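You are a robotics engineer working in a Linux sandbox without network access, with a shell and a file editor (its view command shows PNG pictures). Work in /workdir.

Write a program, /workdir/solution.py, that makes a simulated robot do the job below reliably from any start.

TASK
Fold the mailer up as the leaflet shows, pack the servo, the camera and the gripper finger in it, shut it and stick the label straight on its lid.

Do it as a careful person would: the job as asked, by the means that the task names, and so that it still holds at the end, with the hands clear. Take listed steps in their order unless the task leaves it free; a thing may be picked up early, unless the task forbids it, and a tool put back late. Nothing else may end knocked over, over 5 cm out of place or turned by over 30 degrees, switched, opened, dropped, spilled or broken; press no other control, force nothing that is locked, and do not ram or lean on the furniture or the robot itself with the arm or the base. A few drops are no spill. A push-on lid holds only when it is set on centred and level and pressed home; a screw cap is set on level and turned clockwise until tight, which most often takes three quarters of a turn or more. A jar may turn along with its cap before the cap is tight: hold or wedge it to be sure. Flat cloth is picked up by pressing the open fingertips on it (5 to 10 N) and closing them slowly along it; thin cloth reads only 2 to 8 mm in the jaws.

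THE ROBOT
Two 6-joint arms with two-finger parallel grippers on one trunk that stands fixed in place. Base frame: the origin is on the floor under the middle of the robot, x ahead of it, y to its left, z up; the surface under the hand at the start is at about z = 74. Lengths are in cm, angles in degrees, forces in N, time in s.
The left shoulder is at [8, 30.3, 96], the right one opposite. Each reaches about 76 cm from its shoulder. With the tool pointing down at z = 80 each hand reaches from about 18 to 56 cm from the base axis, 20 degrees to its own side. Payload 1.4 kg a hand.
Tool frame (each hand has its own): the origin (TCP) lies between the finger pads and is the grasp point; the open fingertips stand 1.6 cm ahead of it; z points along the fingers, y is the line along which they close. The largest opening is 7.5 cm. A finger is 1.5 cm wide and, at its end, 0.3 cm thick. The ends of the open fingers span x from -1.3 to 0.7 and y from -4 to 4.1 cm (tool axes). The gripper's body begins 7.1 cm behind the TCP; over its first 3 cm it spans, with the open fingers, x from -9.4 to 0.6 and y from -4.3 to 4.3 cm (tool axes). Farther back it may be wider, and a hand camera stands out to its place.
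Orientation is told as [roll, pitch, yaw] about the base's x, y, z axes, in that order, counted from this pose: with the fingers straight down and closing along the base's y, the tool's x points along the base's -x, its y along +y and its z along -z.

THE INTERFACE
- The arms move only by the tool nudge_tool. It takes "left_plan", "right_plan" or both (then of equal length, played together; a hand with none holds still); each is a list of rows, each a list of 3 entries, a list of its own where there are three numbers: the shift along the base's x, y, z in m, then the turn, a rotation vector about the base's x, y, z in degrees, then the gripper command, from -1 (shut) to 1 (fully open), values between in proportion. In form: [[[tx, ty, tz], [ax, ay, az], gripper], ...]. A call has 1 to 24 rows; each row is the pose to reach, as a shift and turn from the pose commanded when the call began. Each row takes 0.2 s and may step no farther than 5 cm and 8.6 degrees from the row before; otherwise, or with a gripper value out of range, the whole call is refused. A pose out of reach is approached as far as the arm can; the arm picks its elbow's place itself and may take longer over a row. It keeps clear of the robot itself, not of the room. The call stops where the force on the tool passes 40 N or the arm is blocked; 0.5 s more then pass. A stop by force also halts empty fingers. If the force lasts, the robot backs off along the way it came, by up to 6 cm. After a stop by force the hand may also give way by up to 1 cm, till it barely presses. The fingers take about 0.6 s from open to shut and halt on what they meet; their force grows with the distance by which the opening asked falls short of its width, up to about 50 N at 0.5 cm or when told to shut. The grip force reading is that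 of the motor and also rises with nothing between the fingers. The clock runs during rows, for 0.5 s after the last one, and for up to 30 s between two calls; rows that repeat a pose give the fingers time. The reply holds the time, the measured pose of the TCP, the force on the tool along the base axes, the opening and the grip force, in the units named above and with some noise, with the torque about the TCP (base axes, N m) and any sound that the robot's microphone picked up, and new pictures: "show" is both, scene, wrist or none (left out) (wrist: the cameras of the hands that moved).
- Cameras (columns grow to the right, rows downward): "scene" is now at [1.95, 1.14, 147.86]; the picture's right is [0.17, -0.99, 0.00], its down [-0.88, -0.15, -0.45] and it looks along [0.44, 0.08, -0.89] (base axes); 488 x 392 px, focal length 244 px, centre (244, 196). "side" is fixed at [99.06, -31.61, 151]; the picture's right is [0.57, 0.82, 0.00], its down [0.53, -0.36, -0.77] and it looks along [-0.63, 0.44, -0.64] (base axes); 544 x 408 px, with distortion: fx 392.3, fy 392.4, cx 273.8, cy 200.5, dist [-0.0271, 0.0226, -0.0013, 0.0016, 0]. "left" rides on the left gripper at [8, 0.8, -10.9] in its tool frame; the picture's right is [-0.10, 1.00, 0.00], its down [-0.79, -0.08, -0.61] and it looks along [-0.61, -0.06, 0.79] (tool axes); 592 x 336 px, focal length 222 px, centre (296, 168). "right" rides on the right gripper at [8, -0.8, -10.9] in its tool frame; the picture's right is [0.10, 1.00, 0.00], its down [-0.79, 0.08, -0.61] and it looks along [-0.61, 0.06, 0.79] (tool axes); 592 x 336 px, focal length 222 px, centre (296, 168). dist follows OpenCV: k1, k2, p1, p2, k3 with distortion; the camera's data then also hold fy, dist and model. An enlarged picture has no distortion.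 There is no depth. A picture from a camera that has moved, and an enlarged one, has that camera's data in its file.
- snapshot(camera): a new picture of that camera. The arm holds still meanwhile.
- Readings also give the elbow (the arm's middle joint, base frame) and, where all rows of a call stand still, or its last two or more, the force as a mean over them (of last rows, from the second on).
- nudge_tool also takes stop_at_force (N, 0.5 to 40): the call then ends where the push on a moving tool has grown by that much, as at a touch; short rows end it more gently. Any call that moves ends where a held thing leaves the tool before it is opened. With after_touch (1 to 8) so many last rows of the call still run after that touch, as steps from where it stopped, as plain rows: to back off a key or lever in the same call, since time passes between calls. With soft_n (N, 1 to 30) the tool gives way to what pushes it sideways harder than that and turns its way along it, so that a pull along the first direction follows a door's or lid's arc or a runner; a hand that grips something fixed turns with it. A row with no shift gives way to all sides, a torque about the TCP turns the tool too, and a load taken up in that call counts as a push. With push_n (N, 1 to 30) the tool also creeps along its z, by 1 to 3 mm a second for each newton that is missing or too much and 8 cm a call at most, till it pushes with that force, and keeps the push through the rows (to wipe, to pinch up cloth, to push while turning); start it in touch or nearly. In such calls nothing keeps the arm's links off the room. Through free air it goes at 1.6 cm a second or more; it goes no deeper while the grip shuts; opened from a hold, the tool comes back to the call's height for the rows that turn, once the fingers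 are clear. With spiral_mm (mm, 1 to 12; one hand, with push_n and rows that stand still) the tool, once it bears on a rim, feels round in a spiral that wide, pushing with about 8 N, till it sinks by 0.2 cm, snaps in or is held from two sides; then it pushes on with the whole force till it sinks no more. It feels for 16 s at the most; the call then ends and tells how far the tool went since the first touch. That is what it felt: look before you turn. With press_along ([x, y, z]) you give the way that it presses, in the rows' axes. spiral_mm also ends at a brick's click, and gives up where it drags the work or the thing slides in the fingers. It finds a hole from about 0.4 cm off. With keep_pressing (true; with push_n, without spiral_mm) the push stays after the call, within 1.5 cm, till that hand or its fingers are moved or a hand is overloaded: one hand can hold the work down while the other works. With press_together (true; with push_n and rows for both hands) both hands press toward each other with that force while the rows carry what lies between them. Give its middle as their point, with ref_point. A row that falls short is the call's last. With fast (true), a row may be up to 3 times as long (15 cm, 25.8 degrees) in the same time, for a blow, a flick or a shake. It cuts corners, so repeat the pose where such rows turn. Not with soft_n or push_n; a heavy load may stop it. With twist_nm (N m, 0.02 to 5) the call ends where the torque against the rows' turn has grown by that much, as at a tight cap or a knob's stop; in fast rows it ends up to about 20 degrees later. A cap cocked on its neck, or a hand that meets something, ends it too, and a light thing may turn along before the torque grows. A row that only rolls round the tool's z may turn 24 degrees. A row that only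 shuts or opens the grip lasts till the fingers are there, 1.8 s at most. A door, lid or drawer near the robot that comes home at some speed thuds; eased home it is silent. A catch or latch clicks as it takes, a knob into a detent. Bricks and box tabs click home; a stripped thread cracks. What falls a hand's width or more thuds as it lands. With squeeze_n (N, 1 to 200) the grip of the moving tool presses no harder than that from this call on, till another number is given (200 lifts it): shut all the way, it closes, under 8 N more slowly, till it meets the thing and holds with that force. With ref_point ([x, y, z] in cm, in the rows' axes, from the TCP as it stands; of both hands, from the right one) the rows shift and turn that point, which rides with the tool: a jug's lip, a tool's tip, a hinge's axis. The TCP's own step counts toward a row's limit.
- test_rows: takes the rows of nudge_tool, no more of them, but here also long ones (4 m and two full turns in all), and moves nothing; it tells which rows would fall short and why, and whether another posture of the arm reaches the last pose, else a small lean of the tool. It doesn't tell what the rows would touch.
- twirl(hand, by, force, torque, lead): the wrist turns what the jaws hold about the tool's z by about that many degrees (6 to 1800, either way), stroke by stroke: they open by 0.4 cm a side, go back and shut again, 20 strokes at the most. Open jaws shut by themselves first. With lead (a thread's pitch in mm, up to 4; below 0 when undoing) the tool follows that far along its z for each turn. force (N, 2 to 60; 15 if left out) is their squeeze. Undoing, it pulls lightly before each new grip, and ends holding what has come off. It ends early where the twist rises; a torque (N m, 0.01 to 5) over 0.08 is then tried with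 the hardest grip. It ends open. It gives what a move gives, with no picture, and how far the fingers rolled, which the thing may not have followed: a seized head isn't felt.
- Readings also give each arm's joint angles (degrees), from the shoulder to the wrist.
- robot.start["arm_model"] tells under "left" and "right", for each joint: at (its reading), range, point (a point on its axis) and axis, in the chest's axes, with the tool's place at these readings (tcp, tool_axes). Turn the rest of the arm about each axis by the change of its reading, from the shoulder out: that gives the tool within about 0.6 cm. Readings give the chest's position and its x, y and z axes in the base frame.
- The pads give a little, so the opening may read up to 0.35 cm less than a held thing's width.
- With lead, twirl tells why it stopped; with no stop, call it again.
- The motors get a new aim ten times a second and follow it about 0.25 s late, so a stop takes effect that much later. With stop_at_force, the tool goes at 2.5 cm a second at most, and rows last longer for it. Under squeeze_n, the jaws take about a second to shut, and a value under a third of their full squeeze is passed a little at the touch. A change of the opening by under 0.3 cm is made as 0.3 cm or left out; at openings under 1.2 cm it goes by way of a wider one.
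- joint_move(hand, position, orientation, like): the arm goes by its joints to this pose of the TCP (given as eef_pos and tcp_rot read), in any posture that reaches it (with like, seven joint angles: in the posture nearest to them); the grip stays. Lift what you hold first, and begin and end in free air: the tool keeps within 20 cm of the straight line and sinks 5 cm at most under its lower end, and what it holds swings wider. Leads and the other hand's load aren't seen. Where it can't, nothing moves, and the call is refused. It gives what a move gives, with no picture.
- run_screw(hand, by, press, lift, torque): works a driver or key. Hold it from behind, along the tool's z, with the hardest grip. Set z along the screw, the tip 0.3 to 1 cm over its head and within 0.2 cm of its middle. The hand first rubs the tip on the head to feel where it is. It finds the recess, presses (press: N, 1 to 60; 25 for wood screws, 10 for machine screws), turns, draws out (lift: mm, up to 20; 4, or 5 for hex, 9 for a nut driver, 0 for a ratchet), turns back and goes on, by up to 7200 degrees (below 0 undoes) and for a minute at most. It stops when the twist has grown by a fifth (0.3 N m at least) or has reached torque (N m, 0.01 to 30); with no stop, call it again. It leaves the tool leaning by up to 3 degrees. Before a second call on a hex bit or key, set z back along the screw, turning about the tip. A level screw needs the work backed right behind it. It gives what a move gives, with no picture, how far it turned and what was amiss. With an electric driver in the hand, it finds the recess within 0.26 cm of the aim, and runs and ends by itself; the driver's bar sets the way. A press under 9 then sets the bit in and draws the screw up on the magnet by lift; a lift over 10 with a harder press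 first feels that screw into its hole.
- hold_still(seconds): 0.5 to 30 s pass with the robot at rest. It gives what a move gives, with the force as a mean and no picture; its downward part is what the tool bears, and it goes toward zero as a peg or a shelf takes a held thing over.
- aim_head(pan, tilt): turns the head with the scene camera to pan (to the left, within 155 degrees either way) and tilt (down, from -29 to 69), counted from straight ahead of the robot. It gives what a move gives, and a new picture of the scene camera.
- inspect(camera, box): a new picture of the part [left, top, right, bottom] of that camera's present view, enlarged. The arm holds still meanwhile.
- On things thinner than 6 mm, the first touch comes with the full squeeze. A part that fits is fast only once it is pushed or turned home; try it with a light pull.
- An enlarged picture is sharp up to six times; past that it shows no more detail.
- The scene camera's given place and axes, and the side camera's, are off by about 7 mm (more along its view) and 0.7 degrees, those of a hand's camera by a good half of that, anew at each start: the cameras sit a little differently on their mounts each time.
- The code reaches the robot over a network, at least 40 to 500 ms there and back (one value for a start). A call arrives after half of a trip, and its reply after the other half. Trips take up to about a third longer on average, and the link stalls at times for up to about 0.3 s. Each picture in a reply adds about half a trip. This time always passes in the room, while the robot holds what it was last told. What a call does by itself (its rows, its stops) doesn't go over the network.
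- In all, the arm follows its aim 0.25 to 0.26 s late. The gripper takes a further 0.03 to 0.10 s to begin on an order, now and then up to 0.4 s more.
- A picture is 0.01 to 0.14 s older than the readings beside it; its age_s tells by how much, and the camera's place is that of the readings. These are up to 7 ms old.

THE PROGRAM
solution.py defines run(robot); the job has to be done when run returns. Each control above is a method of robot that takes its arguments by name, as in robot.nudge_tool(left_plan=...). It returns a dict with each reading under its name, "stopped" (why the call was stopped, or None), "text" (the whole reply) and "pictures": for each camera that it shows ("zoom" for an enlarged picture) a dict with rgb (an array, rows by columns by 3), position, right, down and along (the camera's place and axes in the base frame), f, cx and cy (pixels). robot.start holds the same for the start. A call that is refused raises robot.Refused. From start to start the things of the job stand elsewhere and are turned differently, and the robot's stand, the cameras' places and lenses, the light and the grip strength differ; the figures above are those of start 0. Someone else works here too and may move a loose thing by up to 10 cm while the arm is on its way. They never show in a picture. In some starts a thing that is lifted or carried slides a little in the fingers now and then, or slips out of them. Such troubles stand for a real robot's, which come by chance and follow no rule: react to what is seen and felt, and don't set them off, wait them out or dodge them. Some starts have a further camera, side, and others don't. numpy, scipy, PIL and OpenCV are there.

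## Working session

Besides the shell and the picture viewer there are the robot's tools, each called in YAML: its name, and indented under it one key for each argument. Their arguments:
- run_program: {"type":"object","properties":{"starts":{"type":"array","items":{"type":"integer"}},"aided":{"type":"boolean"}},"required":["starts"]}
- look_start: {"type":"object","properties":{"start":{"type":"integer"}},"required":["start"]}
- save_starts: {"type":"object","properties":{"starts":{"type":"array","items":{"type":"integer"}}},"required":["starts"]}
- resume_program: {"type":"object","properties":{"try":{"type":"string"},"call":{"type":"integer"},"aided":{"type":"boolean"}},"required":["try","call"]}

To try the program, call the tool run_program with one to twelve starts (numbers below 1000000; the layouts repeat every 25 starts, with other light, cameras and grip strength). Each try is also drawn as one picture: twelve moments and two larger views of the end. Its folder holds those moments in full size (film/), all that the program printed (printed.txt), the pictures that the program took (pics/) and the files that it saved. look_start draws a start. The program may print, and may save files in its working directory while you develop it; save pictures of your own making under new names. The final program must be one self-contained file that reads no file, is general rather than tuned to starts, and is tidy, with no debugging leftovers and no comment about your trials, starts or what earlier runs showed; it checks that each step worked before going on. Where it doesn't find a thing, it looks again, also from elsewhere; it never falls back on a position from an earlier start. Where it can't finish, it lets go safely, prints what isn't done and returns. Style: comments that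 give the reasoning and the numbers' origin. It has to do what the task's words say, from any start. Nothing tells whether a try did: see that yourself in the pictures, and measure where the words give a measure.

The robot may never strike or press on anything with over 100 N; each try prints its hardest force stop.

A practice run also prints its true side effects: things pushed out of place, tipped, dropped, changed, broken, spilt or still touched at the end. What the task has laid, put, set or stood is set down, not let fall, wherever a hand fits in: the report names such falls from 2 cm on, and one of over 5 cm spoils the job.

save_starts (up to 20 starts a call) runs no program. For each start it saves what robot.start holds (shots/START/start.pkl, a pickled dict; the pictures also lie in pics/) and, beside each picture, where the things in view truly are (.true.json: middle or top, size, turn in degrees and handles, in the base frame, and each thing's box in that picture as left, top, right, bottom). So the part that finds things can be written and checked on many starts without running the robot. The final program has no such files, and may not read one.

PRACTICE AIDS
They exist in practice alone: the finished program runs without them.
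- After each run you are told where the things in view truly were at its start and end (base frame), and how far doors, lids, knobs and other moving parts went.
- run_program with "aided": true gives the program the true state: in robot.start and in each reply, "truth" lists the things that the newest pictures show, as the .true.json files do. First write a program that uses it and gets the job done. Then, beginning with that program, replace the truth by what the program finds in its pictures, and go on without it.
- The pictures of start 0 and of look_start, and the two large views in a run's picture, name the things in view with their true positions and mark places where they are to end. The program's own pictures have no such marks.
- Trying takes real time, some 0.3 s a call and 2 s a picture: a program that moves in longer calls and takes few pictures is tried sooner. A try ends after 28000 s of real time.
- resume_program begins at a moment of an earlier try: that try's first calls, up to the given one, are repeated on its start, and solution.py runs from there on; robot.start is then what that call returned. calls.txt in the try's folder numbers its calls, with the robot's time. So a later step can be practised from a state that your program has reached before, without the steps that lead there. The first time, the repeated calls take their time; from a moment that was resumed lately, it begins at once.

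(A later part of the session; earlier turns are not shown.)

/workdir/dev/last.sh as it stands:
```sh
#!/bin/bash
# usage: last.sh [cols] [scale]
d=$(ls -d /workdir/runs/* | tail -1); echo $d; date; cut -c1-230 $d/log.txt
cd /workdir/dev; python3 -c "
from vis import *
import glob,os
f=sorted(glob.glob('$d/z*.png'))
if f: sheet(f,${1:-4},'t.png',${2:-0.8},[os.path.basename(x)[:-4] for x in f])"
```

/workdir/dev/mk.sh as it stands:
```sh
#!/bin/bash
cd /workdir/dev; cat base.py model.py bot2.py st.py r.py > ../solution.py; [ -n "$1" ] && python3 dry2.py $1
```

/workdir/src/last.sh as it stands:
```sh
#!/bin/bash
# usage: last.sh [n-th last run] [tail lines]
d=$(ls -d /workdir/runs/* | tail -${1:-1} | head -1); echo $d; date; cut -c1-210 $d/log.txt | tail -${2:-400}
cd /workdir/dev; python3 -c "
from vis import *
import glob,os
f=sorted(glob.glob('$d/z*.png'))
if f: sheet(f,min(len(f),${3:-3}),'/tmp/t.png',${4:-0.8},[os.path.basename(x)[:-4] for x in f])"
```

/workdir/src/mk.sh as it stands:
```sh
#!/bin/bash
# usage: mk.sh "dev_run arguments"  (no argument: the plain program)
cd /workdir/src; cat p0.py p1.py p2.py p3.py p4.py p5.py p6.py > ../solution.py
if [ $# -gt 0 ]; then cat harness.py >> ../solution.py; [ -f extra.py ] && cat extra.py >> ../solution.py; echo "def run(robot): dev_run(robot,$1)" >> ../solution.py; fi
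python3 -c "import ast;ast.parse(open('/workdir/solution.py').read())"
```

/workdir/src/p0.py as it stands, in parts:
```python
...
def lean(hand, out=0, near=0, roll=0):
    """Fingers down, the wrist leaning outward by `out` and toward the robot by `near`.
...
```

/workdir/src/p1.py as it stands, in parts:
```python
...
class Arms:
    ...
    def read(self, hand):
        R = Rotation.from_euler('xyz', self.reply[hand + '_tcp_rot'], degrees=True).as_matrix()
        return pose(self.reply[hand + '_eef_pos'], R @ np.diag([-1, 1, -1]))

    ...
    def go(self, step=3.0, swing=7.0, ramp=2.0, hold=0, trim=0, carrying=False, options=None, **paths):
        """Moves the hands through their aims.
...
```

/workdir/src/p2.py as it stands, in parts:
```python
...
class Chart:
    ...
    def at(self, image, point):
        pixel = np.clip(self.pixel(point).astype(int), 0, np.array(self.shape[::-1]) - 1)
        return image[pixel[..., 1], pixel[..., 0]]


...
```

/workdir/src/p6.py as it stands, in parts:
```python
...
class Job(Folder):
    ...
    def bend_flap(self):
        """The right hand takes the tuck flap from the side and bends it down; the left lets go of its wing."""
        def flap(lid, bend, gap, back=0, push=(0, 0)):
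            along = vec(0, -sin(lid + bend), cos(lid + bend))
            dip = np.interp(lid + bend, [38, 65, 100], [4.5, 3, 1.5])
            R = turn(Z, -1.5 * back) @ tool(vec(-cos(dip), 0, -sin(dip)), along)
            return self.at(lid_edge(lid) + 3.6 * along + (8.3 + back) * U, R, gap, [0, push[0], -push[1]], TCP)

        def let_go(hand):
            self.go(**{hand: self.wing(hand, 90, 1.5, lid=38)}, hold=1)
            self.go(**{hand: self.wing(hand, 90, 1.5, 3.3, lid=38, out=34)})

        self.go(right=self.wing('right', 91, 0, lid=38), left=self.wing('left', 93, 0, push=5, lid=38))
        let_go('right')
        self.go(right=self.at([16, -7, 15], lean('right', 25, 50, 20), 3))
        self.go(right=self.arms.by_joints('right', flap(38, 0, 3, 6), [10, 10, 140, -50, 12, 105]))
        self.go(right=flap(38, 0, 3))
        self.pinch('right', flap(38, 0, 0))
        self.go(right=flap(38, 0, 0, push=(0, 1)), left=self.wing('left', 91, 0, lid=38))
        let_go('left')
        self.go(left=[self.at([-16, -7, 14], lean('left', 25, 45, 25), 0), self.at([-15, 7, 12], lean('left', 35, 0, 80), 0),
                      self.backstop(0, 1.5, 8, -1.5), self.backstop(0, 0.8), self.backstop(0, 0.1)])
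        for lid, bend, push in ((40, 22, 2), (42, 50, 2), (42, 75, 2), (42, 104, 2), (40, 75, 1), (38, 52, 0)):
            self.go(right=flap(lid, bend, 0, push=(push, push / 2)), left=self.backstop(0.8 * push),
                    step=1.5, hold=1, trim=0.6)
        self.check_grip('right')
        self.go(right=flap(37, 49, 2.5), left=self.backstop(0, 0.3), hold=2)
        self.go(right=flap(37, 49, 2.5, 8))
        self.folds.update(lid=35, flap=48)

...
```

View /workdir/runs/075_start9/film.png

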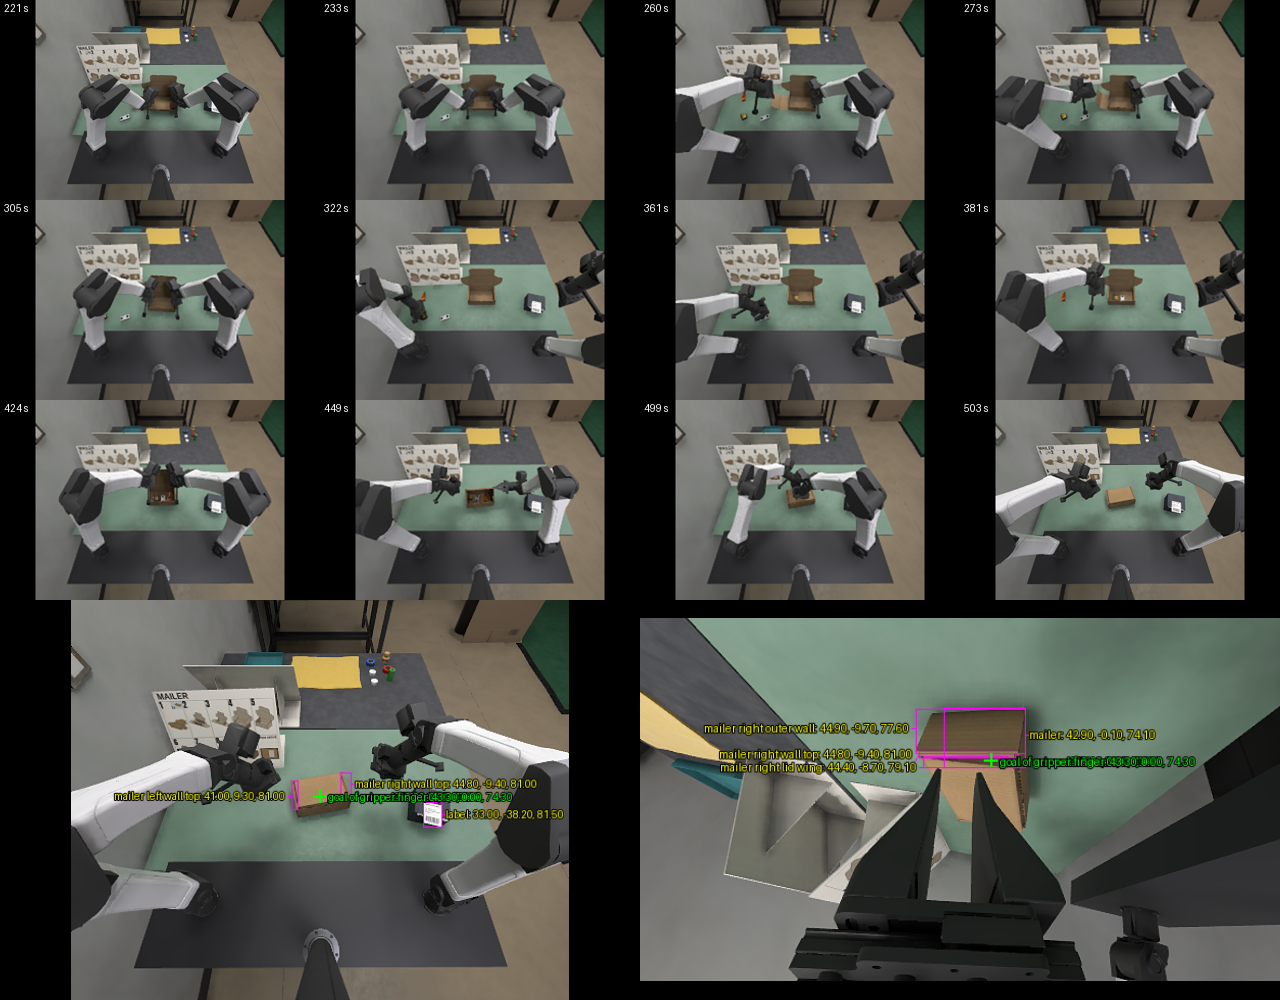

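```bash
cd /workdir/src; ./last.sh 1 200 | head -72 | cut -c1-175; grep -n "^def \|^class \|^[A-Z_]* =" p2.py p4.py
```

```text
/workdir/runs/075_start9
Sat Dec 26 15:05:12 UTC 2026
=== 8,3 folding the right side call 118 t 0 14:52:52
119 _go  r[9.3,-3.0,8.6] e[-0.2,0.2,1.3] F[4,-12,23] g2.09  MAI(39.8,-1.6,0.1,-90) SER(28.5,40.4,0.9,28) CAM(27.8,25.1,0.9,112) GRI(45.3,44.8,0.9,16) LAB(33.0,-38.2,7.5,-105) 
120 _go  r[9.3,-2.5,7.8] e[-0.2,0.7,0.7] F[2,-2,20] g2.12  Ri=114 Rt=49 
121 _go  r[9.5,-2.3,7.7] e[0,0.9,0.6] F[3,2,20] g1.33  Rt=58 
122 _go  r[9.6,-2.3,7.6] e[0.1,0.9,0.5] F[4,3,18] g0.99  Rt=65 
123 _go  r[9.7,-2.3,7.5] e[0.2,0.9,0.4] F[2,5,16] g0.98  Ri=103 Rt=77 
124 _go  r[9.9,5.9,3.9] e[0,0,0] F[1,1,3] g0.97  MAI(39.9,-1.6,0.3,-92,t1) Ri=91 Rt=89 Lfe=93 heard: click, click stopped in row 17 (right hand): the arm was blocked; the comm
125 _go  r[9.6,-2.5,7.3] e[0.1,0.7,0.2] F[3,3,24] g1.48  
126 _go  r[9.0,-2.8,7.9] e[-0.5,0.4,0.4] F[1,3,3] g2.49  MAI(39.4,-1.6,0.1,-93) Lbe=93 
=== 8,4 folding the right side call 126 t 251 14:54:26
127 _go  r[9.7,-1.8,3.8] e[0.2,-0.8,-0.7] F[1,-2,0] g2.48  Lfe=97 F=88 
128 _go  r[9.7,-1.7,3.7] e[0.2,-0.7,-0.8] F[1,0,-1] g0.87  
129 _go  l[-9.8,1.7,3.2] e[-0.3,-0.1,-0.1] F[-1,-2,5] g0.21 r[9.7,-1.8,3.6] e[0.2,-0.8,-0.9] F[1,-2,12] g0.87  Lfe=94 Li=40 
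130 _go  l[-9.5,1.6,3.1] e[0,-0.3,-0.2] F[0,0,2] g2.51  
131 _go  l[-19.9,-3.6,13.7] e[0.1,-0.6,-0.3] F[1,-1,-1] g3.51  
=== 9,0 folding the left side call 131 t 260 14:54:54
=== 9,1 folding the left side call 131 t 260 14:54:54
132 _go  l[-24.2,-2.2,9.5] e[0.2,-0.7,-0.6] F[0,2,1] g5.00  
133 LOOK [ 38.7  -1.5 -94. ] err [-0.5 -0.1 -0. ] n 155  {'Lo': -1}
134 _go  l[-18.8,-2.2,2.2] e[0.1,-0.7,-0.6] F[-1,-1,2] g5.00  
135 _go  l[-18.6,-2.3,2.8] e[0.2,-0.8,-0.3] F[1,1,-2] g0.21  Lt=4 Li=54 
136 _go  l[-10.9,-2.1,10.1] e[0.1,-0.6,-0.5] F[-3,0,0] g0.21  Lo=80 Lt=-2 Li=20 
137 _go  l[-14.9,-2.2,9.0] e[0.2,-0.7,-0.5] F[4,3,-4] g0.21  Lo=53 Li=31 
138 _go  l[-15.1,-2.1,9.0] e[0.1,-0.6,-0.5] F[1,1,-1] g3.01  Lo=44 Li=36 
139 _go  l[-15.5,-2.1,14.2] e[0.1,-0.6,-0.3] F[1,-1,-1] g3.01  
=== 9,2 folding the left side call 139 t 272 14:55:36
140 _go  l[-20.6,2.4,7.1] e[0.1,-0.4,-0.6] F[0,0,1] g2.51  Lo=38 
141 _go  l[-14.4,2.4,7.3] e[0.2,-0.4,0] F[-1,1,1] g6.31  Lo=72 Lt=4 Li=55 
142 _go  l[-11.1,2.2,7.4] e[0.5,-0.6,-0.1] F[-1,-1,2] g6.31  Lo=90 
143 _go  l[-8.2,2.1,7.5] e[1.0,-0.7,0.2] F[-2,-2,1] g6.01  Lt=7 Li=67 
144 _go  l[-7.9,2.5,6.6] e[0.1,-0.3,0.1] F[-3,0,3] g6.33  Li=77 
145 _go  l[-7.8,2.5,5.6] e[-0.2,-0.3,-0.1] F[-2,-1,3] g5.64  Lt=11 Li=94 
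146 _go  l[-7.7,2.3,4.5] e[0,-0.5,-0.2] F[-3,-1,2] g4.99  Lt=8 Li=116 
147 _go  l[-8.0,2.3,3.5] e[0,-0.5,-0.3] F[-4,-1,3] g4.01  Li=131 
148 _go  l[-8.6,2.4,3.0] e[0,-0.4,-0.1] F[-4,-2,7] g2.71  Lbe=90 Lfe=90 Lt=18 Li=137 
149 _go  l[-9.0,2.4,2.8] e[0.1,-0.4,0] F[-4,-2,6] g1.84  Lt=38 Li=129 
=== 9,3 folding the left side call 149 t 286 14:56:21
151 _go  l[-9.3,-3.7,7.8] e[0.2,-0.5,0.5] F[-1,-7,21] g1.68  MAI(39.3,-1.8,0.1,-95) Lt=75 Li=97 
152 _go  l[-9.6,-3.2,7.3] e[-0.1,0,0.2] F[-4,-6,26] g1.27  Lt=70 Li=105 
153 _go  l[-9.6,-2.9,7.4] e[-0.1,0.3,0.3] F[-3,-3,24] g0.95  Lt=90 Li=90 heard: click, click
154 _go  l[-9.4,-2.8,7.4] e[0.1,0.4,0.3] F[-1,0,23] g1.55  
155 _go  l[-9.0,-2.6,7.8] e[0.5,0.6,0.3] F[0,2,0] g2.46  
=== 9,4 folding the left side call 155 t 302 14:57:13
156 _go  l[-9.4,-1.3,4.3] e[0.1,-0.3,-0.2] F[-1,-1,1] g2.45 r[9.7,-1.7,3.8] e[0.2,-0.7,-0.7] F[1,0,-1] g0.86  MAI(39.0,-1.3,0.2,-94,t1) 
157 _go  l[-9.8,-1.4,4.2] e[-0.3,-0.4,-0.3] F[-1,-2,1] g0.87  
158 _go  l[-9.7,-1.3,4.2] e[-0.2,-0.3,-0.3] F[-2,-3,1] g0.87 r[9.9,-1.8,3.9] e[0.4,-0.8,-0.6] F[2,0,0] g0.86  MAI(44.1,-1.1,0.3,-91,t1) 
159 _go  l[-9.7,-1.1,4.3] e[-0.2,-0.1,-0.2] F[-1,-2,0] g0.87 r[9.8,-1.3,4.1] e[0.3,-0.3,-0.4] F[3,-2,0] g0.86  
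160 _go  l[-9.6,-0.9,4.3] e[-0.1,0.1,-0.2] F[0,0,1] g2.97 r[9.7,-1.0,4.0] e[0.2,0,-0.5] F[-1,1,0] g2.96  
161 _go  l[-9.3,-4.6,11.8] e[0.2,-0.1,-0.2] F[0,1,-1] g2.97 r[9.6,-4.8,11.9] e[0.1,-0.3,-0.1] F[-1,2,0] g2.96  
=== 10,0 packing the servo call 161 t 310 14:57:39
162 _go  l[-38.9,-19.5,25.7] e[0.1,-0.5,-0.3] F[0,-1,-2] g00 r[37.0,-19.6,25.9] e[0,-0.6,-0.1] F[-1,0,0] g00  
163 LOOK [ 43.9  -1.1 -90.1] err [-0.5  0.  -0.1] n 167  
164 SPOT servo 3.64 [27.7 40.6 30. ] err [-0.8  0.2  2. ]
165 _go  l[-40.8,-17.2,7.1] e[0,-0.3,-0.3] F[0,0,0] g6.47  
166 SPOT servo 3.46 [27.5 40.3 30. ] err [-1.  -0.1  2. ]
167 _go  l[-40.6,-17.4,2.7] e[-0.1,-0.3,-0.3] F[0,1,1] g6.47  
168 _go  l[-40.5,-17.4,0.5] e[0,-0.3,0] F[0,0,2] g6.47  
169 _go  l[-40.5,-17.3,0.5] e[0,-0.2,0] F[1,0,0] g3.74  
170 _go  l[-40.5,-17.3,3.7] e[0,-0.2,-0.3] F[-1,1,-2] g3.72  SER(28.5,40.4,4.2,28) 
171 _go  l[-40.6,-12.2,3.5] e[0,-0.2,-0.5] F[0,-2,0] g3.72  SER(33.9,39.9,4.0,-3,t1) 
172 _go  l[-40.5,-12.4,1.3] e[0.1,-0.4,-0.6] F[1,-1,1] g3.72  SER(33.6,39.8,1.7,-3,t1) 
173 _go  l[-40.7,-11.8,0.4] e[-0.1,0.1,0] F[0,0,3] g3.72  SER(34.1,39.9,0.9,-3) 
174 _go  l[-40.6,-11.9,0.6] e[0,0,0.1] F[-1,0,0] g4.82  
175 _go  l[-40.6,-12.1,3.2] e[0,-0.2,-0.3] F[1,0,0] g4.82  
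176 _go  l[-40.6,-11.8,12.4] e[0,0.1,-0.1] F[1,-2,-1] g4.82  
177 _go  l[-39.0,-19.2,25.6] e[0.1,-0.1,-0.4] F[0,-1,-1] g00 r[37.0,-19.4,25.9] e[0,-0.6,-0.1] F[0,-1,-1] g00  
178 LOOK [ 43.9  -1.1 -90.2] err [-0.5  0.  -0.2] n 159  
179 SPOT servo 3.70 [33.5 40.1 -4. ] err [-0.6  0.2 -1. ]
180 _go  l[-40.8,-12.2,7.0] e[0,-0.7,-0.5] F[0,0,1] g6.49  
181 SPOT servo 2.76 [33.3 39.9 -6. ] err [-0.8  0.  -3. ]
p2.py:4:CARD = 0.28    # its thickness
p2.py:7:def box(u0, u1, v0, v1):
p2.py:11:def cut_panels():
p2.py:40:PANELS = cut_panels()
p2.py:41:OUTLINES = [np.array(panel[3], float) for panel in PANELS.values()]
p2.py:44:def folded(M, folds):
p2.py:54:def along_edges(outlines, spacing=0.6):
p2.py:70:def carried(frames, panel, points):
p2.py:74:def raised(outline, z):
p2.py:78:def paint(image, corners, value=1):
p2.py:85:class View:
p2.py:190:class Chart:
p2.py:213:def stamp(outlines, yaw, cell, half, smear=(0, 0)):
p2.py:222:def grown(image, cells):
p2.py:226:def overlap(mask, template):
p2.py:231:def best_match(chart, yaws, score_at):
p2.py:241:def spot_mailer(view, M, folds, turns, reach):
p2.py:257:def likeliest_folds(views, M, folds, loose):
p2.py:278:def fit_mailer(views, M, folds, loose=(), reaches=(12, 6, 3, 2.5)):
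p2.py:301:def nudged(x):
p2.py:305:def fit_robot(models, scene, shots, M):
p2.py:358:def disc(x, y, radius):
p2.py:364:SPARE_HEIGHT = 1.8
p2.py:365:SPARES = {
p2.py:376:LABEL_LEVEL = TABLE + 7.5
p2.py:377:LABEL = box(-3, 3, -4, 4)             # its free end, at -y, overhangs the feeder
p2.py:378:FEEDER = box(-6, 6, -1.7, 10.2)       # in the label's frame
p2.py:381:def spot_spare(view, name, low, high):
p2.py:405:def spot_label(view, low, high):
p2.py:419:def fit_label(view, frame, rise):
p4.py:8:BERTHS = {'servo': (-4.8, [(about_face, n, v) for n, v in ((22, -1.2), (29, -0.2), (16, -2)) for about_face in (0, 180)]),
p4.py:11:GRIP_LEVEL = 0.45    # of the fingertips over what the spare lies on
p4.py:14:def grip_frame(name, frame, about_face):
p4.py:19:def over(frame, near, gap, z=0, v=0, push=0):
p4.py:24:class Carrier(Bench):
p4.py:110:HUB = vec(0, 4.5, 0)    # the blank needs the least room when it turns about this point
p4.py:113:class Dragger(Carrier):
```

```bash
cd /workdir/src; python3 - <<'E'
s=open('p6.py').read()
s=s.replace("self.go(left=[self.at([-16, -7, 14], lean('left', 25, 45, 25), 0), self.at(","self.go(left=[self.at([-16, -7, 14], lean('left', 25, 45, 25), 3), self.at(")
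open('p6.py','w').write(s)
E
./mk.sh "resume=('075_start9',15)"; sed -n 1,45p p2.py; sed -n 355,447p p2.py
```

```text
# ---------------------------------------------------------------- the mailer's shape

CARD = 0.28    # its thickness


def box(u0, u1, v0, v1):
    return [(u0, v0), (u1, v0), (u1, v1), (u0, v1)]


def cut_panels():
    """name: (parent, a point on the crease, the crease's axis, outline), measured on the blank."""
    def mirrored(half):
        return half + [(-u, v) for u, v in half[::-1]]

    panels = {
        'floor': (None, None, None, box(-9.83, 9.83, -6.15, 6.15)),
        'front': ('floor', (0, -6.15), (-1, 0),
                  mirrored([(9.49, -6.15), (9.49, -12.97), (1.1, -12.97), (0.78, -12.2), (0.1, -11.87)])),
        'back': ('floor', (0, 6.15), (1, 0), box(-9.49, 9.49, 6.15, 12.95)),
        'lid': ('back', (0, 12.95), (1, 0), box(-8.72, 8.72, 12.95, 24.89)),
        'flap': ('lid', (0, 24.89), (1, 0),
                 mirrored([(8.22, 24.89), (8.22, 28.8), (7.92, 29.93), (7.1, 30.75), (6, 31.05)]))}
    ear = [(9.49, 6.45), (14.9, 6.45), (15.28, 6.85), (15.28, 11.17), (12.75, 12.52), (9.49, 12.78)]
    wing = [(8.72, 13.2), (10, 13.45), (11.3, 14.15), (12.4, 15.05), (13.6, 16.6), (14.6, 18.2),
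            (14.6, 22.15), (8.72, 24.2)]
    inner = [(17.31, 5.9), (24, 5.55), (24, 4.4), (24.25, 4.2), (24.25, 2.2), (24, 2)]
    for hand, s in SIDE.items():
        for name, parent, crease, outline in (
                ('front ear', 'front', 9.49, [(u, -v) for u, v in ear]),
                ('back ear', 'back', 9.49, ear),
                ('wing', 'lid', 8.72, wing),
                ('wall', 'floor', 9.83, box(9.83, 16.64, -6.28, 6.28)),
                ('rim', f'{hand} wall', 16.64, box(16.64, 17.31, -5.9, 5.9)),
                ('inner', f'{hand} rim', 17.31, inner + [(u, -v) for u, v in inner[::-1]])):
            panels[f'{hand} {name}'] = parent, (s * crease, 0), (0, -s), [(s * u, v) for u, v in outline]
    return panels


PANELS = cut_panels()
OUTLINES = [np.array(panel[3], float) for panel in PANELS.values()]


def folded(M, folds):
    """The frames of all panels, for a floor at M and creases bent by `folds`."""

# ---------------------------------------------------------------- the spares and the label

def disc(x, y, radius):
    return [(x + radius * cos(a), y + radius * sin(a)) for a in range(0, 360, 30)]


# Each spare lies 1.8 high, with x along its length. All is measured in pictures from above:
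# its outline, its colours, the marks on its top, and the place and width at which to grip it.
SPARE_HEIGHT = 1.8
SPARES = {
    'servo': dict(outline=[box(-1.95, 1.95, -2.1, 1.2), box(-2.7, 2.7, 0.2, 0.5), box(0.7, 1.3, 1.2, 2)],
                  colours=('dark', 'yellow'), mark=('yellow', [box(-1.5, 1.5, -2, 0.3)]),
                  grip=(-0.9, -0.45), width=3.3),
    'camera': dict(outline=[box(-3.25, 3.25, -1.55, 1.55)],
                   colours=('silver',), mark=('dark', [disc(-2.05, 0, 0.7), disc(2.05, 0, 0.7)]),
                   grip=(0, 0), width=3.1),
    'gripper finger': dict(outline=[[(-4, -1.2), (4, -1.4), (4, -0.7), (-1.7, 1.45), (-4, 1.45)]],
                           colours=('orange',), mark=('orange', [box(-3.9, -1.7, -1.1, 1.35)]),
                           grip=(-2.85, 0.1), width=2.65)}
SURE, LIKELY = 2.9, 2.2                # scores of spot_spare; a spare in plain sight gets 3.4
LABEL_LEVEL = TABLE + 7.5
LABEL = box(-3, 3, -4, 4)             # its free end, at -y, overhangs the feeder
FEEDER = box(-6, 6, -1.7, 10.2)       # in the label's frame


def spot_spare(view, name, low, high):
    """A spare's frame and its score, from 0 to about 4: a coarse search, then a fine one."""
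    spare = SPARES[name]
    yaws = range(0, 360, 12)
    for cell in (0.3, 0.1):
        chart = Chart(low, high, cell, TABLE + SPARE_HEIGHT)
        colour = view.from_above(chart)
        ground = colour['table'] | colour['card']
        own = np.any([colour[c] for c in spare['colours']], 0)
        # Seen from above at the level of its top, its sides stretch toward the camera.
        camera = view.T[:3, 3] - vec(*(np.add(low, high) / 2), TABLE)
        smear = camera[:2] / camera[2] * SPARE_HEIGHT

        def score_at(yaw):
            half = int(7.5 / cell)
            top, whole = (stamp(spare['outline'], yaw, cell, half, s) for s in ((0, 0), smear))
            return (overlap(own, top) + overlap(colour[spare['mark'][0]], stamp(spare['mark'][1], yaw, cell, half))
                    - overlap(ground, whole) + 2 * overlap(ground, grown(whole, round(0.6 / cell)) - whole))

        score, frame = best_match(chart, yaws, score_at)
        low, high, yaws = frame[:2, 3] - 8, frame[:2, 3] + 8, place(frame)[2] + np.r_[-14:15:2, 166:195:2]
    return score, frame


def spot_label(view, low, high):
    """The label's frame on its feeder, to half a centimetre, and its score, from 0 to about 2."""
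    chart = Chart(low, high, 0.4, LABEL_LEVEL)
    colour = view.from_above(chart)

    def score_at(yaw):
        label, feeder = (stamp([outline], yaw, chart.cell, 32) for outline in (LABEL, FEEDER))
        return overlap(colour['white'], label) + overlap(colour['dark'] | ~colour['white'] & ~colour['table']
                                                         & ~colour['card'] & colour['seen'], feeder * (1 - label))

    score, frame = best_match(chart, range(0, 360, 6), score_at)
    return score, pose([0, 0, LABEL_LEVEL - TABLE]) @ frame


def fit_label(view, frame, rise):
    """Fits a label's frame to its bright edge; its height may be off by about `rise`.

    Also gives the share of its edge that agrees to 1.5 pixels.
    """
    _, point, way = along_edges([np.array(LABEL, float)], 0.3)
    spread = vec(1, 1, 8, rise)

    def state(x):
        return flat(*(place(frame) + x[:3]), frame[2, 3] + x[3])

    def errors(x):
        return np.r_[((view.project(apply(state(x), point)) - edge) * normal).sum(1)[clear], x / spread]

    x = np.zeros(4)
    bright = np.nan_to_num(view.light * np.minimum(view.blue, 1))
    for reach in (0.9, 0.5, 0.3):
        pixel, ahead, outside = (view.project(apply(state(x), point + d))
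                                 for d in (0, 0.05 * way, reach * np.cross(way, Z)))
        normal = (ahead - pixel)[:, ::-1] * [-1, 1]
        normal /= np.linalg.norm(normal, axis=1)[:, None]
        steps = np.linspace(-1, 1, 41)
        line = pixel[:, None] + steps[:, None] * (outside - pixel)[:, None]
        profile = np.nan_to_num(view.sample(bright, line))
        fall = np.clip(profile[:, :-1] - profile[:, 1:], 0, None) ** 3
        clear = profile[:, :20].max(1) > 1.25 * profile[:, 20:].min(1)
        edge = ((line[:, 1:] + line[:, :-1]) / 2 * fall[..., None]).sum(1) / (fall.sum(1)[:, None] + 1e-12)
        x = least_squares(errors, x, loss='cauchy', f_scale=4 * reach, x_scale=spread).x
    return state(x), (np.abs(errors(x)[:-4]) < 1.5).sum() / len(point)
```

resume_program:
  try: "075_start9"
  call: 236
  aided: true

```text
start 9: the program ran to its end; ended at 501 s after 39 calls; force stops 0; side effects: none; picture: runs/076_start9/film.png
truly, at the start (base frame, cm): mailer middle [41.5, -2.2, 74.1], turned -100.0 degrees; servo middle [28.5, 40.4, 74.9], turned 28.0 degrees; mailer inside top [41.9, -2.3, 74.3], turned -100.0 degrees; camera middle [27.8, 25.1, 74.9], turned 112.0 degrees; gripper finger middle [45.3, 44.8, 74.9], turned 16.0 degrees; label middle [33.0, -38.2, 81.5], turned -105.0 degrees; mailer left front ear middle [34.4, 11.6, 74.1], turned to -0.0 degrees (shut 90.0, open 0.0); label feeder middle [37.1, -39.3, 77.7], turned -105.0 degrees; mailer left inner wall middle [45.2, 18.1, 74.1], turned to 0.0 degrees (shut 90.0, open 0.0); mailer left wall top middle [44.5, 14.5, 74.1], turned to 0.0 degrees (shut 90.0, open 0.0); mailer left outer wall middle [43.9, 10.8, 74.1], turned to 0.0 degrees (shut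 90.0, open 0.0); mailer front wall middle [32.1, -0.5, 74.1], turned to 0.0 degrees (shut 90.0, open 0.0); mailer left back ear middle [53.0, 8.2, 74.1], turned to 0.0 degrees (shut 90.0, open 0.0); mailer right inner wall middle [37.8, -22.5, 74.1], turned to 0.0 degrees (shut 90.0, open 0.0); mailer right wall top middle [38.5, -18.9, 74.1], turned to 0.0 degrees (shut 90.0, open 0.0); mailer back wall middle [50.9, -3.9, 74.1], turned to -0.0 degrees (shut 90.0, open 0.0)
truly, at the end (base frame, cm): mailer middle [32.1, -6.4, 74.1], turned -88.0 degrees; servo middle [35.4, -2.0, 75.2], turned 17.0 degrees; camera middle [34.8, -7.6, 75.2], turned -178.0 degrees; gripper finger middle [34.5, -11.4, 75.2], turned -8.0 degrees; label middle [33.0, -38.2, 81.5], turned -105.0 degrees; mailer right lid wing middle [32.2, -15.1, 82.3], turned to 88.4 degrees (shut 90.0, open 0.0); mailer right wall top middle [32.5, -15.9, 80.9], turned to 93.2 degrees (shut 90.0, open 0.0); mailer right outer wall middle [32.5, -16.2, 77.6], turned to 89.6 degrees (shut 90.0, open 0.0); mailer lid middle [33.3, -6.3, 84.3], turned to 55.8 degrees (shut 90.0, open 0.0); mailer left lid wing middle [31.5, 2.4, 82.3], turned to 88.4 degrees (shut 90.0, open 0.0); mailer left wall top middle [31.7, 3.2, 81.0], turned to 87.8 degrees (shut 90.0, open 0.0); mailer tuck flap middle [25.5, -6.6, 88.7], turned to 15.4 degrees (shut 90.0, open 0.0); mailer back wall middle [38.3, -6.1, 77.6], turned to 89.7 degrees (shut 90.0, open 0.0); mailer left back ear middle [35.1, 3.3, 77.4], turned to 89.5 degrees (shut 90.0, open 0.0); mailer left outer wall middle [31.7, 3.5, 77.6], turned to 89.6 degrees (shut 90.0, open 0.0); mailer left inner wall middle [31.7, 2.8, 77.6], turned to 91.6 degrees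 (shut 90.0, open 0.0)
truly, parts that move: mailer left front ear turns from 90 (shut) to 0 (open) degrees: -0 at the start, -0 to 96.6 on the way, 89.5 at the end; mailer left inner wall turns from 90 (shut) to 0 (open) degrees: 0 at the start, 0 to 137.3 on the way, 91.6 at the end; mailer left wall top turns from 90 (shut) to 0 (open) degrees: 0 at the start, -1.5 to 90.4 on the way, 87.8 at the end; mailer left outer wall turns from 90 (shut) to 0 (open) degrees: 0 at the start, 0 to 90.4 on the way, 89.6 at the end; mailer front wall turns from 90 (shut) to 0 (open) degrees: 0 at the start, 0 to 91.1 on the way, 90.8 at the end; mailer left back ear turns from 90 (shut) to 0 (open) degrees: 0 at the start, 0 to 94.5 on the way, 89.5 at the end; mailer right inner wall turns from 90 (shut) to 0 (open) degrees: 0 at the start, 0 to 118.9 on the way, 86.2 at the end; mailer right wall top turns from 90 (shut) to 0 (open) degrees: 0 at the start, 0 to 94.1 on the way, 93.2 at the end
STOP Failed('the lid is not shut')
```

```bash
cd /workdir/src; ./last.sh 1 100 | cut -c1-170
```

```text
/workdir/runs/076_start9
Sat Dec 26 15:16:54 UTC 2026
=== 15,0 bending the flap call 236 t 0 15:13:19
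237 _go  l[-9.0,-2.6,10.3] e[-0.5,-0.2,-0.4] F[-2,0,7] g0.21 r[9.0,-2.6,10.7] e[0.3,-0.3,0] F[0,-1,1] g0.21  MAI(44.0,-1.1,0.2,-89) SER(42.9,3.7,1.2,1) CAM(42.3,-1.9,1.2,
238 _go  r[8.9,-2.7,10.3] e[0.2,-0.3,-0.4] F[0,0,0] g1.52  Rw=88 
239 _go  r[9.0,-5.7,11.6] e[0.3,-0.2,-0.1] F[0,0,-2] g1.51  Lbe=90 
240 _go  r[15.9,-7.2,15.0] e[-0.1,-0.2,0] F[-1,0,0] g3.01  lid=38 F=90 
242 _go  r[14.3,-3.7,18.8] e[0,-0.3,-0.4] F[0,-1,0] g3.01  
243 _go  r[8.4,-3.3,19.1] e[0.1,0.1,-0.1] F[0,-1,2] g3.01  
244 _go  r[8.4,-3.4,18.9] e[0.1,0,-0.3] F[1,0,0] g0.20  CAM(42.6,-2.1,1.3,-180,t1) GRI(44.6,-6.6,1.4,0,t1) 
245 _go  l[-9.2,-2.5,10.3] e[-0.6,-0.2,-0.3] F[-1,-2,2] g0.21 r[8.4,-3.4,18.9] e[0.1,0,-0.3] F[1,1,0] g0.20  Lw=90 
246 _go  l[-9.0,-2.6,10.1] e[-0.2,-0.3,-0.5] F[0,0,0] g1.51  
247 _go  l[-8.9,-5.7,11.3] e[-0.1,-0.2,-0.4] F[1,1,-2] g1.51  Lw=88 
248 _go  l[1.1,7.0,3.9] e[0.1,0.2,-0.6] F[1,2,-1] g00  SER(42.5,3.6,1.2,2) CAM(42.1,-2.0,1.2,-180) GRI(44.2,-6.5,1.2,0) B=91 
249 _go  l[0.9,6.4,4.2] e[-0.1,-0.3,-0.3] F[-1,4,0] g00 r[8.5,-5.0,17.5] e[0.2,-0.3,-0.3] F[1,-1,1] g0.20  MAI(43.4,-1.0,0.2,-86) SER(42.0,3.7,1.2,4) CAM(41.8,-1.9,1.2,-1
250 _go  l[1.0,6.4,5.1] e[0,-0.3,0.6] F[-1,0,0] g00 r[8.3,-5.5,15.7] e[0,0,0] F[2,-2,2] g0.21  lid=44 flap=44 
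251 _go  l[1.1,6.7,4.9] e[0.1,0,0.4] F[-2,-1,1] g00 r[8.4,-5.4,14.0] e[0.1,-0.4,-0.2] F[2,0,2] g0.23  MAI(43.8,-0.7,0.2,-84) SER(42.2,4.0,1.2,6) CAM(42.2,-1.6,1.2,-176) G
252 _go  l[1.1,7.0,4.8] e[0.1,0.2,0.3] F[0,0,2] g00 r[8.2,-4.2,13.3] e[-0.1,-0.3,0.4] F[1,-1,2] g0.24  MAI(44.0,-0.8,0.5,-83,t2) SER(42.3,3.9,1.4,7,t2) CAM(42.4,-1.7,1.5,
253 _go  l[1.0,7.1,4.2] e[0,0.3,-0.3] F[0,1,1] g00 r[8.2,-4.8,14.7] e[-0.1,0,0.1] F[1,-1,2] g0.21  lid=46 flap=67 
254 _go  l[0.8,6.9,3.8] e[-0.2,0.2,-0.7] F[1,1,0] g00 r[8.2,-4.5,16.6] e[-0.1,0.3,0.3] F[0,-1,0] g0.20  MAI(43.6,-0.6,0.2,-85) SER(42.0,4.2,1.2,5) CAM(41.9,-1.4,1.3,-177)
255 _go  l[0.8,7.0,4.3] e[-0.2,0,-0.2] F[-1,-2,1] g00 r[8.2,-4.8,16.7] e[-0.1,-0.2,0] F[0,1,0] g2.50  lid=34 flap=47 
256 _go  r[16.3,-5.1,16.3] e[0,-0.5,-0.4] F[0,1,-2] g2.50  
=== 16,0 shutting the lid call 256 t 465 15:15:04
258 _go  r[21.3,-4.4,22.6] e[0,-0.4,-0.3] F[1,0,-1] g7.50  
259 LOOK [ 42.9  -0.6 -84.6] err [-0.6  0.   0.4] n 211 moved 
260 _go  l[1.2,6.9,4.1] e[0.2,0.1,-0.4] F[0,0,-1] g00 r[2.2,-4.4,22.7] e[-0.1,-0.3,-0.3] F[2,-3,-2] g7.50  MAI(43.0,-0.5,0.1,-83) SER(41.3,4.2,1.2,7) CAM(41.4,-1.4,1.2,-1
261 _go  l[1.0,6.7,4.3] e[0,0,-0.2] F[1,2,-1] g00 r[1.2,-3.2,16.7] e[0.2,-0.3,-0.3] F[0,0,0] g7.50  
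262 _go  l[0.8,6.4,4.4] e[-0.2,-0.3,-0.1] F[0,0,0] g00 r[1.1,-3.0,14.9] e[0.1,0,-0.4] F[0,0,0] g7.50  MAI(42.6,-0.4,0.1,-82) SER(40.9,4.3,1.2,8) 
263 _go  l[0.9,6.3,4.8] e[-0.1,-0.4,0.3] F[0,0,-1] g00 r[0.9,-2.1,13.7] e[-0.1,0.9,0.1] F[0,0,1] g6.90  lid=30 
264 _go  l[1.0,6.1,4.4] e[0,-0.6,-0.1] F[0,1,0] g00 r[0.9,-2.0,13.4] e[-0.1,1.0,0.8] F[0,2,0] g5.91  MAI(42.1,-0.5,0.1,-86) SER(40.7,4.4,1.2,3) CAM(40.6,-1.3,1.2,-179) GR
265 _go  l[0.9,6.2,4.1] e[-0.1,-0.5,-0.4] F[-1,-3,0] g00 r[1.0,-2.6,12.3] e[0,0.2,0.5] F[-1,2,1] g5.13  Rw=87 lid=36 
266 _go  l[1.1,6.8,4.5] e[0.1,0.1,0] F[0,-2,1] g00 r[1.1,-2.9,11.7] e[0.1,-0.3,0.3] F[0,1,1] g4.44  lid=42 
267 _go  l[1.1,6.8,4.5] e[0.1,0.1,0] F[0,-1,0] g00 r[1.0,-3.3,10.6] e[0,-0.2,0.2] F[-1,1,3] g4.17  lid=50 flap=43 
268 _go  l[1.0,6.5,4.2] e[0,-0.3,-0.3] F[-1,-1,1] g00 r[1.0,-3.5,10.1] e[0,-0.1,0.4] F[-1,-1,5] g3.83  MAI(42.2,-0.5,0.1,-88) SER(41.2,4.5,1.2,0) CAM(40.7,-1.2,1.2,179) G
269 _go  l[0.9,6.7,4.4] e[-0.1,-0.1,-0.1] F[0,0,0] g00 r[0.7,-3.1,10.2] e[-0.3,0.7,1.2] F[1,-4,6] g3.75  MAI(42.4,-0.1,0.1,-89) SER(41.6,4.8,1.2,0) 
270 _go  l[0.9,6.6,3.7] e[-0.1,-0.6,-0.8] F[0,-1,0] g00 r[0.7,-3.6,10.1] e[-0.3,0.5,0.7] F[0,1,0] g4.86  
271 _go  r[1.5,-0.5,16.6] e[0.5,2.5,4.6] F[0,-2,19] g0.24  MAI(39.6,-0.8,0.8,-84,t5) SER(38.6,4.0,1.9,5,t5) CAM(38.6,-1.8,1.9,-177,t5) GRI(41.0,-6.4,1.7,5,t5) Lw=82 Rw=81
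272 _go  r[1.1,0.8,11.2] e[0.1,4.6,4.1] F[1,0,26] g0.24  MAI(40.2,-0.5,5.5,-83,t61) SER(42.3,3.9,2.9,36,t61) CAM(42.5,-1.7,3.7,-173,t61) GRI(42.8,-5.4,4.1,-13,t61) Lw=89 
273 _go  l[-4.9,8.2,9.5] e[0.1,-0.1,-0.5] F[1,4,-1] g00 r[1.6,-2.9,13.3] e[0.6,0.9,0.1] F[1,1,-1] g0.24  MAI(34.1,-1.8,5.7,-83,t65) SER(36.1,2.6,2.9,39,t65) CAM(36.3,-3.1
274 _go  l[-18.9,-4.2,16.6] e[0.1,-0.2,-0.4] F[-1,3,1] g2.00 r[18.9,-4.4,16.8] e[-0.1,-0.4,-0.2] F[-1,1,0] g2.04  MAI(32.1,-6.4,0.1,-88) SER(35.4,-2.0,1.2,17) CAM(34.8,-7
275 LOOK [ 28.5  -6.5 -87.9] err [-3.6 -0.1  0.1] n 22 moved {'lid': 90}
FAILED Failed('the lid is not shut')

STATE Lw=88 Rw=88 Lt=88 Rt=93 Lfe=90 Li=91 Rfe=90 Lo=90 Ri=86 Ro=90 Lbe=90 lid=56 F=91 flap=15 B=90
```

```bash
cd /workdir/src; sed -n 44,300p p2.py; ls ../runs/076_start9/pics ../runs/075_start9/pics | tail -30
```

```text
def folded(M, folds):
    """The frames of all panels, for a floor at M and creases bent by `folds`."""
    frames = {}
    for name, (parent, point, axis, _) in PANELS.items():
        frames[name] = M if parent is None else frames[parent]
        if folds.get(name):
            frames[name] = frames[name] @ about(vec(*point, CARD / 2), vec(*axis, 0), folds[name])
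    return np.array(list(frames.values()))


def along_edges(outlines, spacing=0.6):
    """Points along the outlines' longer edges: the outline's number, the point, the edge's way."""
    found = []
    for i, outline in enumerate(outlines):
        for a, b in zip(outline, np.roll(outline, -1, 0)):
            length = norm(b - a)
            if length > 0.9:
                found += [(i, *(a + s * unit(b - a)), 0, *unit(b - a), 0)
                          for s in np.linspace(0.3, length - 0.3, int(length / spacing))]
    found = np.array(found)
    return found[:, 0].astype(int), found[:, 1:4], found[:, 4:]


EDGE_PANEL, EDGE_POINT, EDGE_WAY = along_edges(OUTLINES)


def carried(frames, panel, points):
    return np.einsum('nij,nj->ni', frames[panel, :3, :3], points) + frames[panel, :3, 3]


def raised(outline, z):
    return np.c_[outline, np.full(len(outline), z)]


def paint(image, corners, value=1):
    """Fills a polygon whose corners are given in pixels from the picture's corner."""
    cv2.fillPoly(image, [np.round(np.clip(corners - 0.5, -4000, 4000) * 16).astype(np.int32)], value, shift=4)


# ---------------------------------------------------------------- pictures

class View:
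    """A picture, with colours evened out by the green table top, and its camera's pose."""

    def __init__(self, picture):
        self.given = pose(picture['position'], np.c_[picture['right'], picture['down'], picture['along']])
        self.T, self.f, self.centre = self.given, picture['f'], vec(picture['cx'], picture['cy'])
        rgb = cv2.GaussianBlur(picture['rgb'].astype(np.float32), (0, 0), 0.7) + 4
        red, blue = rgb[..., 0] / rgb[..., 1], rgb[..., 2] / rgb[..., 1]
        top = (red < 0.92) & (red > 0.72) & (blue < 0.97) & (blue > 0.76) & (rgb[..., 1] > 50)
        # In neutral light the top has 0.83 of its green in red and 0.86 in blue; card 1.2 and 0.75.
        known = top.mean() > 0.02
        self.red = red * (0.83 / np.median(red[top]) if known else 1)
        self.blue = blue * (0.86 / np.median(blue[top]) if known else 1)
        self.light = rgb[..., 1] / (np.median(rgb[..., 1][top]) if known else 130)

    def project(self, points, T=None):
        seen = apply(inv(self.T if T is None else T), points)
        return seen[..., :2] / np.maximum(seen[..., 2:], 1) * self.f + self.centre

    def on_level(self, pixels, z):
        """Where the rays through these pixels meet the level z."""
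        rays = np.insert((pixels - self.centre) / self.f, 2, 1, axis=-1) @ self.T[:3, :3].T
        return self.T[:3, 3] + rays * (z - self.T[2, 3]) / np.minimum(rays[..., 2:], -0.05)

    def sample(self, image, pixels, order=1):
        return map_coordinates(image, [pixels[..., 1] - 0.5, pixels[..., 0] - 0.5], order=order, cval=np.nan)

    def colours(self, pixels=None):
        """Masks by colour; bounds lie midway between the colours, grey being (1, 1)."""
        red, blue, light = (c if pixels is None else self.sample(c, pixels)
                            for c in (self.red, self.blue, self.light))
        grey = (red > 0.92) & (red < 1.12) & (blue > 0.9)
        return {'seen': ~np.isnan(red),
                'table': (red < 0.92) & (red > 0.7) & (blue < 0.96) & (light > 0.4),
                'card': (red > 1.1) & (red < 1.55) & (blue < 0.88) & (blue > 0.55) & (light > 0.15),
                'yellow': (red > 1) & (red < 1.45) & (blue < 0.55) & (light > 0.5),
                'orange': (red > 1.55) & (light > 0.25),
                'silver': grey & (light > 0.6),
                'white': grey & (light > 1.05),
                'dark': light < 0.55}

    def from_above(self, chart):
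        return self.colours(self.project(chart.points()))

    def silhouette(self, frames):
        shape = np.zeros(self.red.shape, np.uint8)
        for T, outline in zip(frames, OUTLINES):
            for z in (0, CARD):
                paint(shape, self.project(apply(T, raised(outline, z))))
        return shape.astype(np.float32)

    def fingertip(self, guess):
        """The apex of a dark finger that rises from below within 16 pixels of the guess."""
        u, v = np.round(guess).astype(int) - 16
        window = self.light[v:v + 40, u:u + 33]
        behind, finger = np.median(window[:5]), np.percentile(window[-10:], 15)
        if behind < 1.8 * finger:
            return None
        parts = cv2.connectedComponents((window < (behind + finger) / 2).astype(np.uint8))[1]
        rows, columns = np.nonzero(parts == np.bincount(parts[-1][parts[-1] > 0], minlength=2).argmax())
        top = rows.min()
        pointed = top >= 3 and (rows < top + 4).sum() <= 30
        return vec(u + columns[rows < top + 3].mean() + 0.5, v + top) if pointed else None

    def card_edges(self, frames, reach):
        """Where the mailer's outline passes from card to table, within `reach` pixels.

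        Gives the panel and the point on it, the pixel found and the outline's normal there.
        """
        shape = self.silhouette(frames)
        low, high, ahead = (self.project(carried(frames, EDGE_PANEL, EDGE_POINT + d))
                            for d in (0, CARD * Z, 0.05 * EDGE_WAY))
        normal = (ahead - low)[:, ::-1] * [-1, 1]
        normal /= np.linalg.norm(normal, axis=1)[:, None] + 1e-9
        mid = (low + high) / 2
        margin = 3 + np.abs(((high - low) * normal).sum(1))[:, None] / 2
        normal[self.sample(shape, mid + margin * normal) > 0.5] *= -1
        upper = ((high - low) * normal).sum(1) > 0
        pixel = np.where(upper[:, None], high, low)
        outer = (self.sample(shape, pixel - 3 * normal) > 0.5)
        for d in (2, 3.5, 5):
            outer &= self.sample(shape, pixel + d * normal) < 0.5
        which = np.flatnonzero(outer)
        steps = np.arange(-reach - 3, reach + 3.01, 0.5)
        line = pixel[which, None] + steps[:, None] * normal[which, None]
        colour = self.colours(line)
        # A crossing has card 3 px on its inner side and table 3 px on its outer side.
        crossing = colour['card'][:, :-12] & colour['table'][:, 12:]
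        green = 1 / (1 + self.sample(self.red, line))
        found, offset = [], []
        for i in np.flatnonzero(crossing.any(1)):
            ks = np.flatnonzero(crossing[i])
            run = min(np.split(ks, np.flatnonzero(np.diff(ks) > 1) + 1), key=lambda r: abs(steps[r + 6].mean()))
            k = run[len(run) // 2]
            ramp = green[i, k:k + 13]
            found.append(which[i])
            offset.append(steps[k] + 0.5 * (np.clip((ramp[-1] - ramp) / (ramp[-1] - ramp[0]), 0, 1).sum() - 0.5))
        point = EDGE_POINT[found] + CARD * Z * upper[found, None]
        return EDGE_PANEL[found], point, pixel[found] + np.array(offset)[:, None] * normal[found], normal[found]

    def edge_errors(self, edges, frames, T=None):
        panel, point, pixel, normal = edges
        return ((self.project(carried(frames, panel, point), T) - pixel) * normal).sum(1)


class Chart:
    """A level grid in the base frame; its columns run along x and its rows along y."""

    def __init__(self, low, high, cell, z=TABLE):
        self.low, self.cell, self.z = np.array(low, float), cell, z
        self.shape = tuple(np.round((np.array(high) - self.low) / cell).astype(int)[::-1])

    def points(self):
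        rows, columns = np.indices(self.shape)
        return np.dstack([*np.moveaxis(self.point(np.dstack([columns, rows]) + 0.5), 2, 0),
                          np.full(self.shape, self.z)])

    def point(self, pixel):
        return self.low + np.array(pixel) * self.cell

    def pixel(self, point):
        return (np.array(point)[..., :2] - self.low) / self.cell

    def at(self, image, point):
        pixel = np.clip(self.pixel(point).astype(int), 0, np.array(self.shape[::-1]) - 1)
        return image[pixel[..., 1], pixel[..., 0]]


def stamp(outlines, yaw, cell, half, smear=(0, 0)):
    """Outlines turned by yaw, drawn about the middle of a square of 2 * half + 1 cells."""
    image = np.zeros((2 * half + 1,) * 2, np.uint8)
    for share in np.linspace(0, 1, 1 + int(norm(smear) / cell)):
        for outline in outlines:
            paint(image, (np.array(outline) @ turn(Z, yaw)[:2, :2].T + share * np.array(smear)) / cell + half + 0.5)
    return image.astype(np.float32)


def grown(image, cells):
    return cv2.dilate(image, cv2.getStructuringElement(cv2.MORPH_ELLIPSE, (2 * cells + 1,) * 2))


def overlap(mask, template):
    """At each cell, the share of the template that falls on the mask when centred there."""
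    return cv2.filter2D(mask.astype(np.float32), -1, template / template.sum(), borderType=cv2.BORDER_CONSTANT)


def best_match(chart, yaws, score_at):
    """The best score over all cells and yaws, and the frame that has it."""
    best = -np.inf, None
    for yaw in yaws:
        _, score, _, cell = cv2.minMaxLoc(score_at(yaw))
        if score > best[0]:
            best = score, flat(*chart.point(np.array(cell) + 0.5), yaw)
    return best


def spot_mailer(view, M, folds, turns, reach):
    """The mailer to about a centimetre, within `reach` of M: card in its outline, table around it."""
    outlines = [(apply(inv(M), view.on_level(view.project(apply(T, raised(outline, CARD))), TABLE)))[:, :2]
                for T, outline in zip(folded(M, folds), OUTLINES)]
    chart = Chart(M[:2, 3] - reach - 35, M[:2, 3] + reach + 35, 0.7)
    colour = view.from_above(chart)
    too_far = np.abs(chart.points() - M[:3, 3])[..., :2].max(2) > reach

    def score_at(yaw):
        inside = stamp(outlines, yaw, chart.cell, 60)
        return (overlap(colour['card'], inside) - 2 * overlap(colour['table'], inside)
                + overlap(colour['table'], grown(inside, 3) - inside) - too_far)

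    return best_match(chart, place(M)[2] + np.array(turns), score_at)


def likeliest_folds(views, M, folds, loose):
    """Scans each loose crease (name: lowest, highest) for the angle whose outline fits best.

    Where card hides behind card several angles fit alike: then the expected one stays.
    """
    folds = dict(folds)
    weights = []
    for view in views:
        colour = view.colours()
        area = (norm(view.T[:3, 3] - M[:3, 3]) / view.f) ** 2    # of a pixel, in square cm
        weights.append(area * (colour['card'].astype(np.float32) - colour['table']))
    for name, (low, high) in loose.items():
        def score(angle):
            frames = folded(M, {**folds, name: angle})
            covered = sum((v.silhouette(frames) * w).sum() for v, w in zip(views, weights))
            return covered - 0.04 * abs(angle - folds.get(name, 0))

        folds[name] = max([folds.get(name, 0), *range(low, high + 1, 5)], key=score)
    return folds


def fit_mailer(views, M, folds, loose=(), reaches=(12, 6, 3, 2.5)):
    """Fits the floor's place, and the creases named in `loose`, to the outline.

    Gives the frame, all creases and the number of outline points that agree to a pixel.
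    """
    spread = vec(1.5, 1.5, 5, *[3] * len(loose))

    def state(x):
        bends = {name: folds.get(name, 0) + more for name, more in zip(loose, x[3:])}
        return flat(*(place(M) + x[:3])), {**folds, **bends}

    def errors(x):
        frames = folded(*state(x))
        return np.concatenate([v.edge_errors(e, frames) for v, e in zip(views, edges)] + [x / spread])

    x = np.zeros(len(spread))
    for reach in reaches:
        edges = [view.card_edges(folded(*state(x)), reach) for view in views]
        x = least_squares(errors, x, loss='cauchy', f_scale=max(0.6, reach / 4), x_scale=spread,
                          max_nfev=12).x
    return *state(x), int((np.abs(errors(x)[:-len(x)]) < 1).sum())


238_zoom.json
238_zoom.png
239_zoom.json
239_zoom.png
242_left.json
242_left.png
248_zoom.json
248_zoom.png
257_zoom.json
257_zoom.png
258_zoom.json
258_zoom.png
260_left.json
260_left.png
266_zoom.json
266_zoom.png
275_zoom.json
275_zoom.png
278_zoom.json
278_zoom.png
309_zoom.json
309_zoom.png
327_zoom.json
327_zoom.png

../runs/076_start9/pics:
308_zoom.json
308_zoom.png
325_zoom.json
325_zoom.png
```

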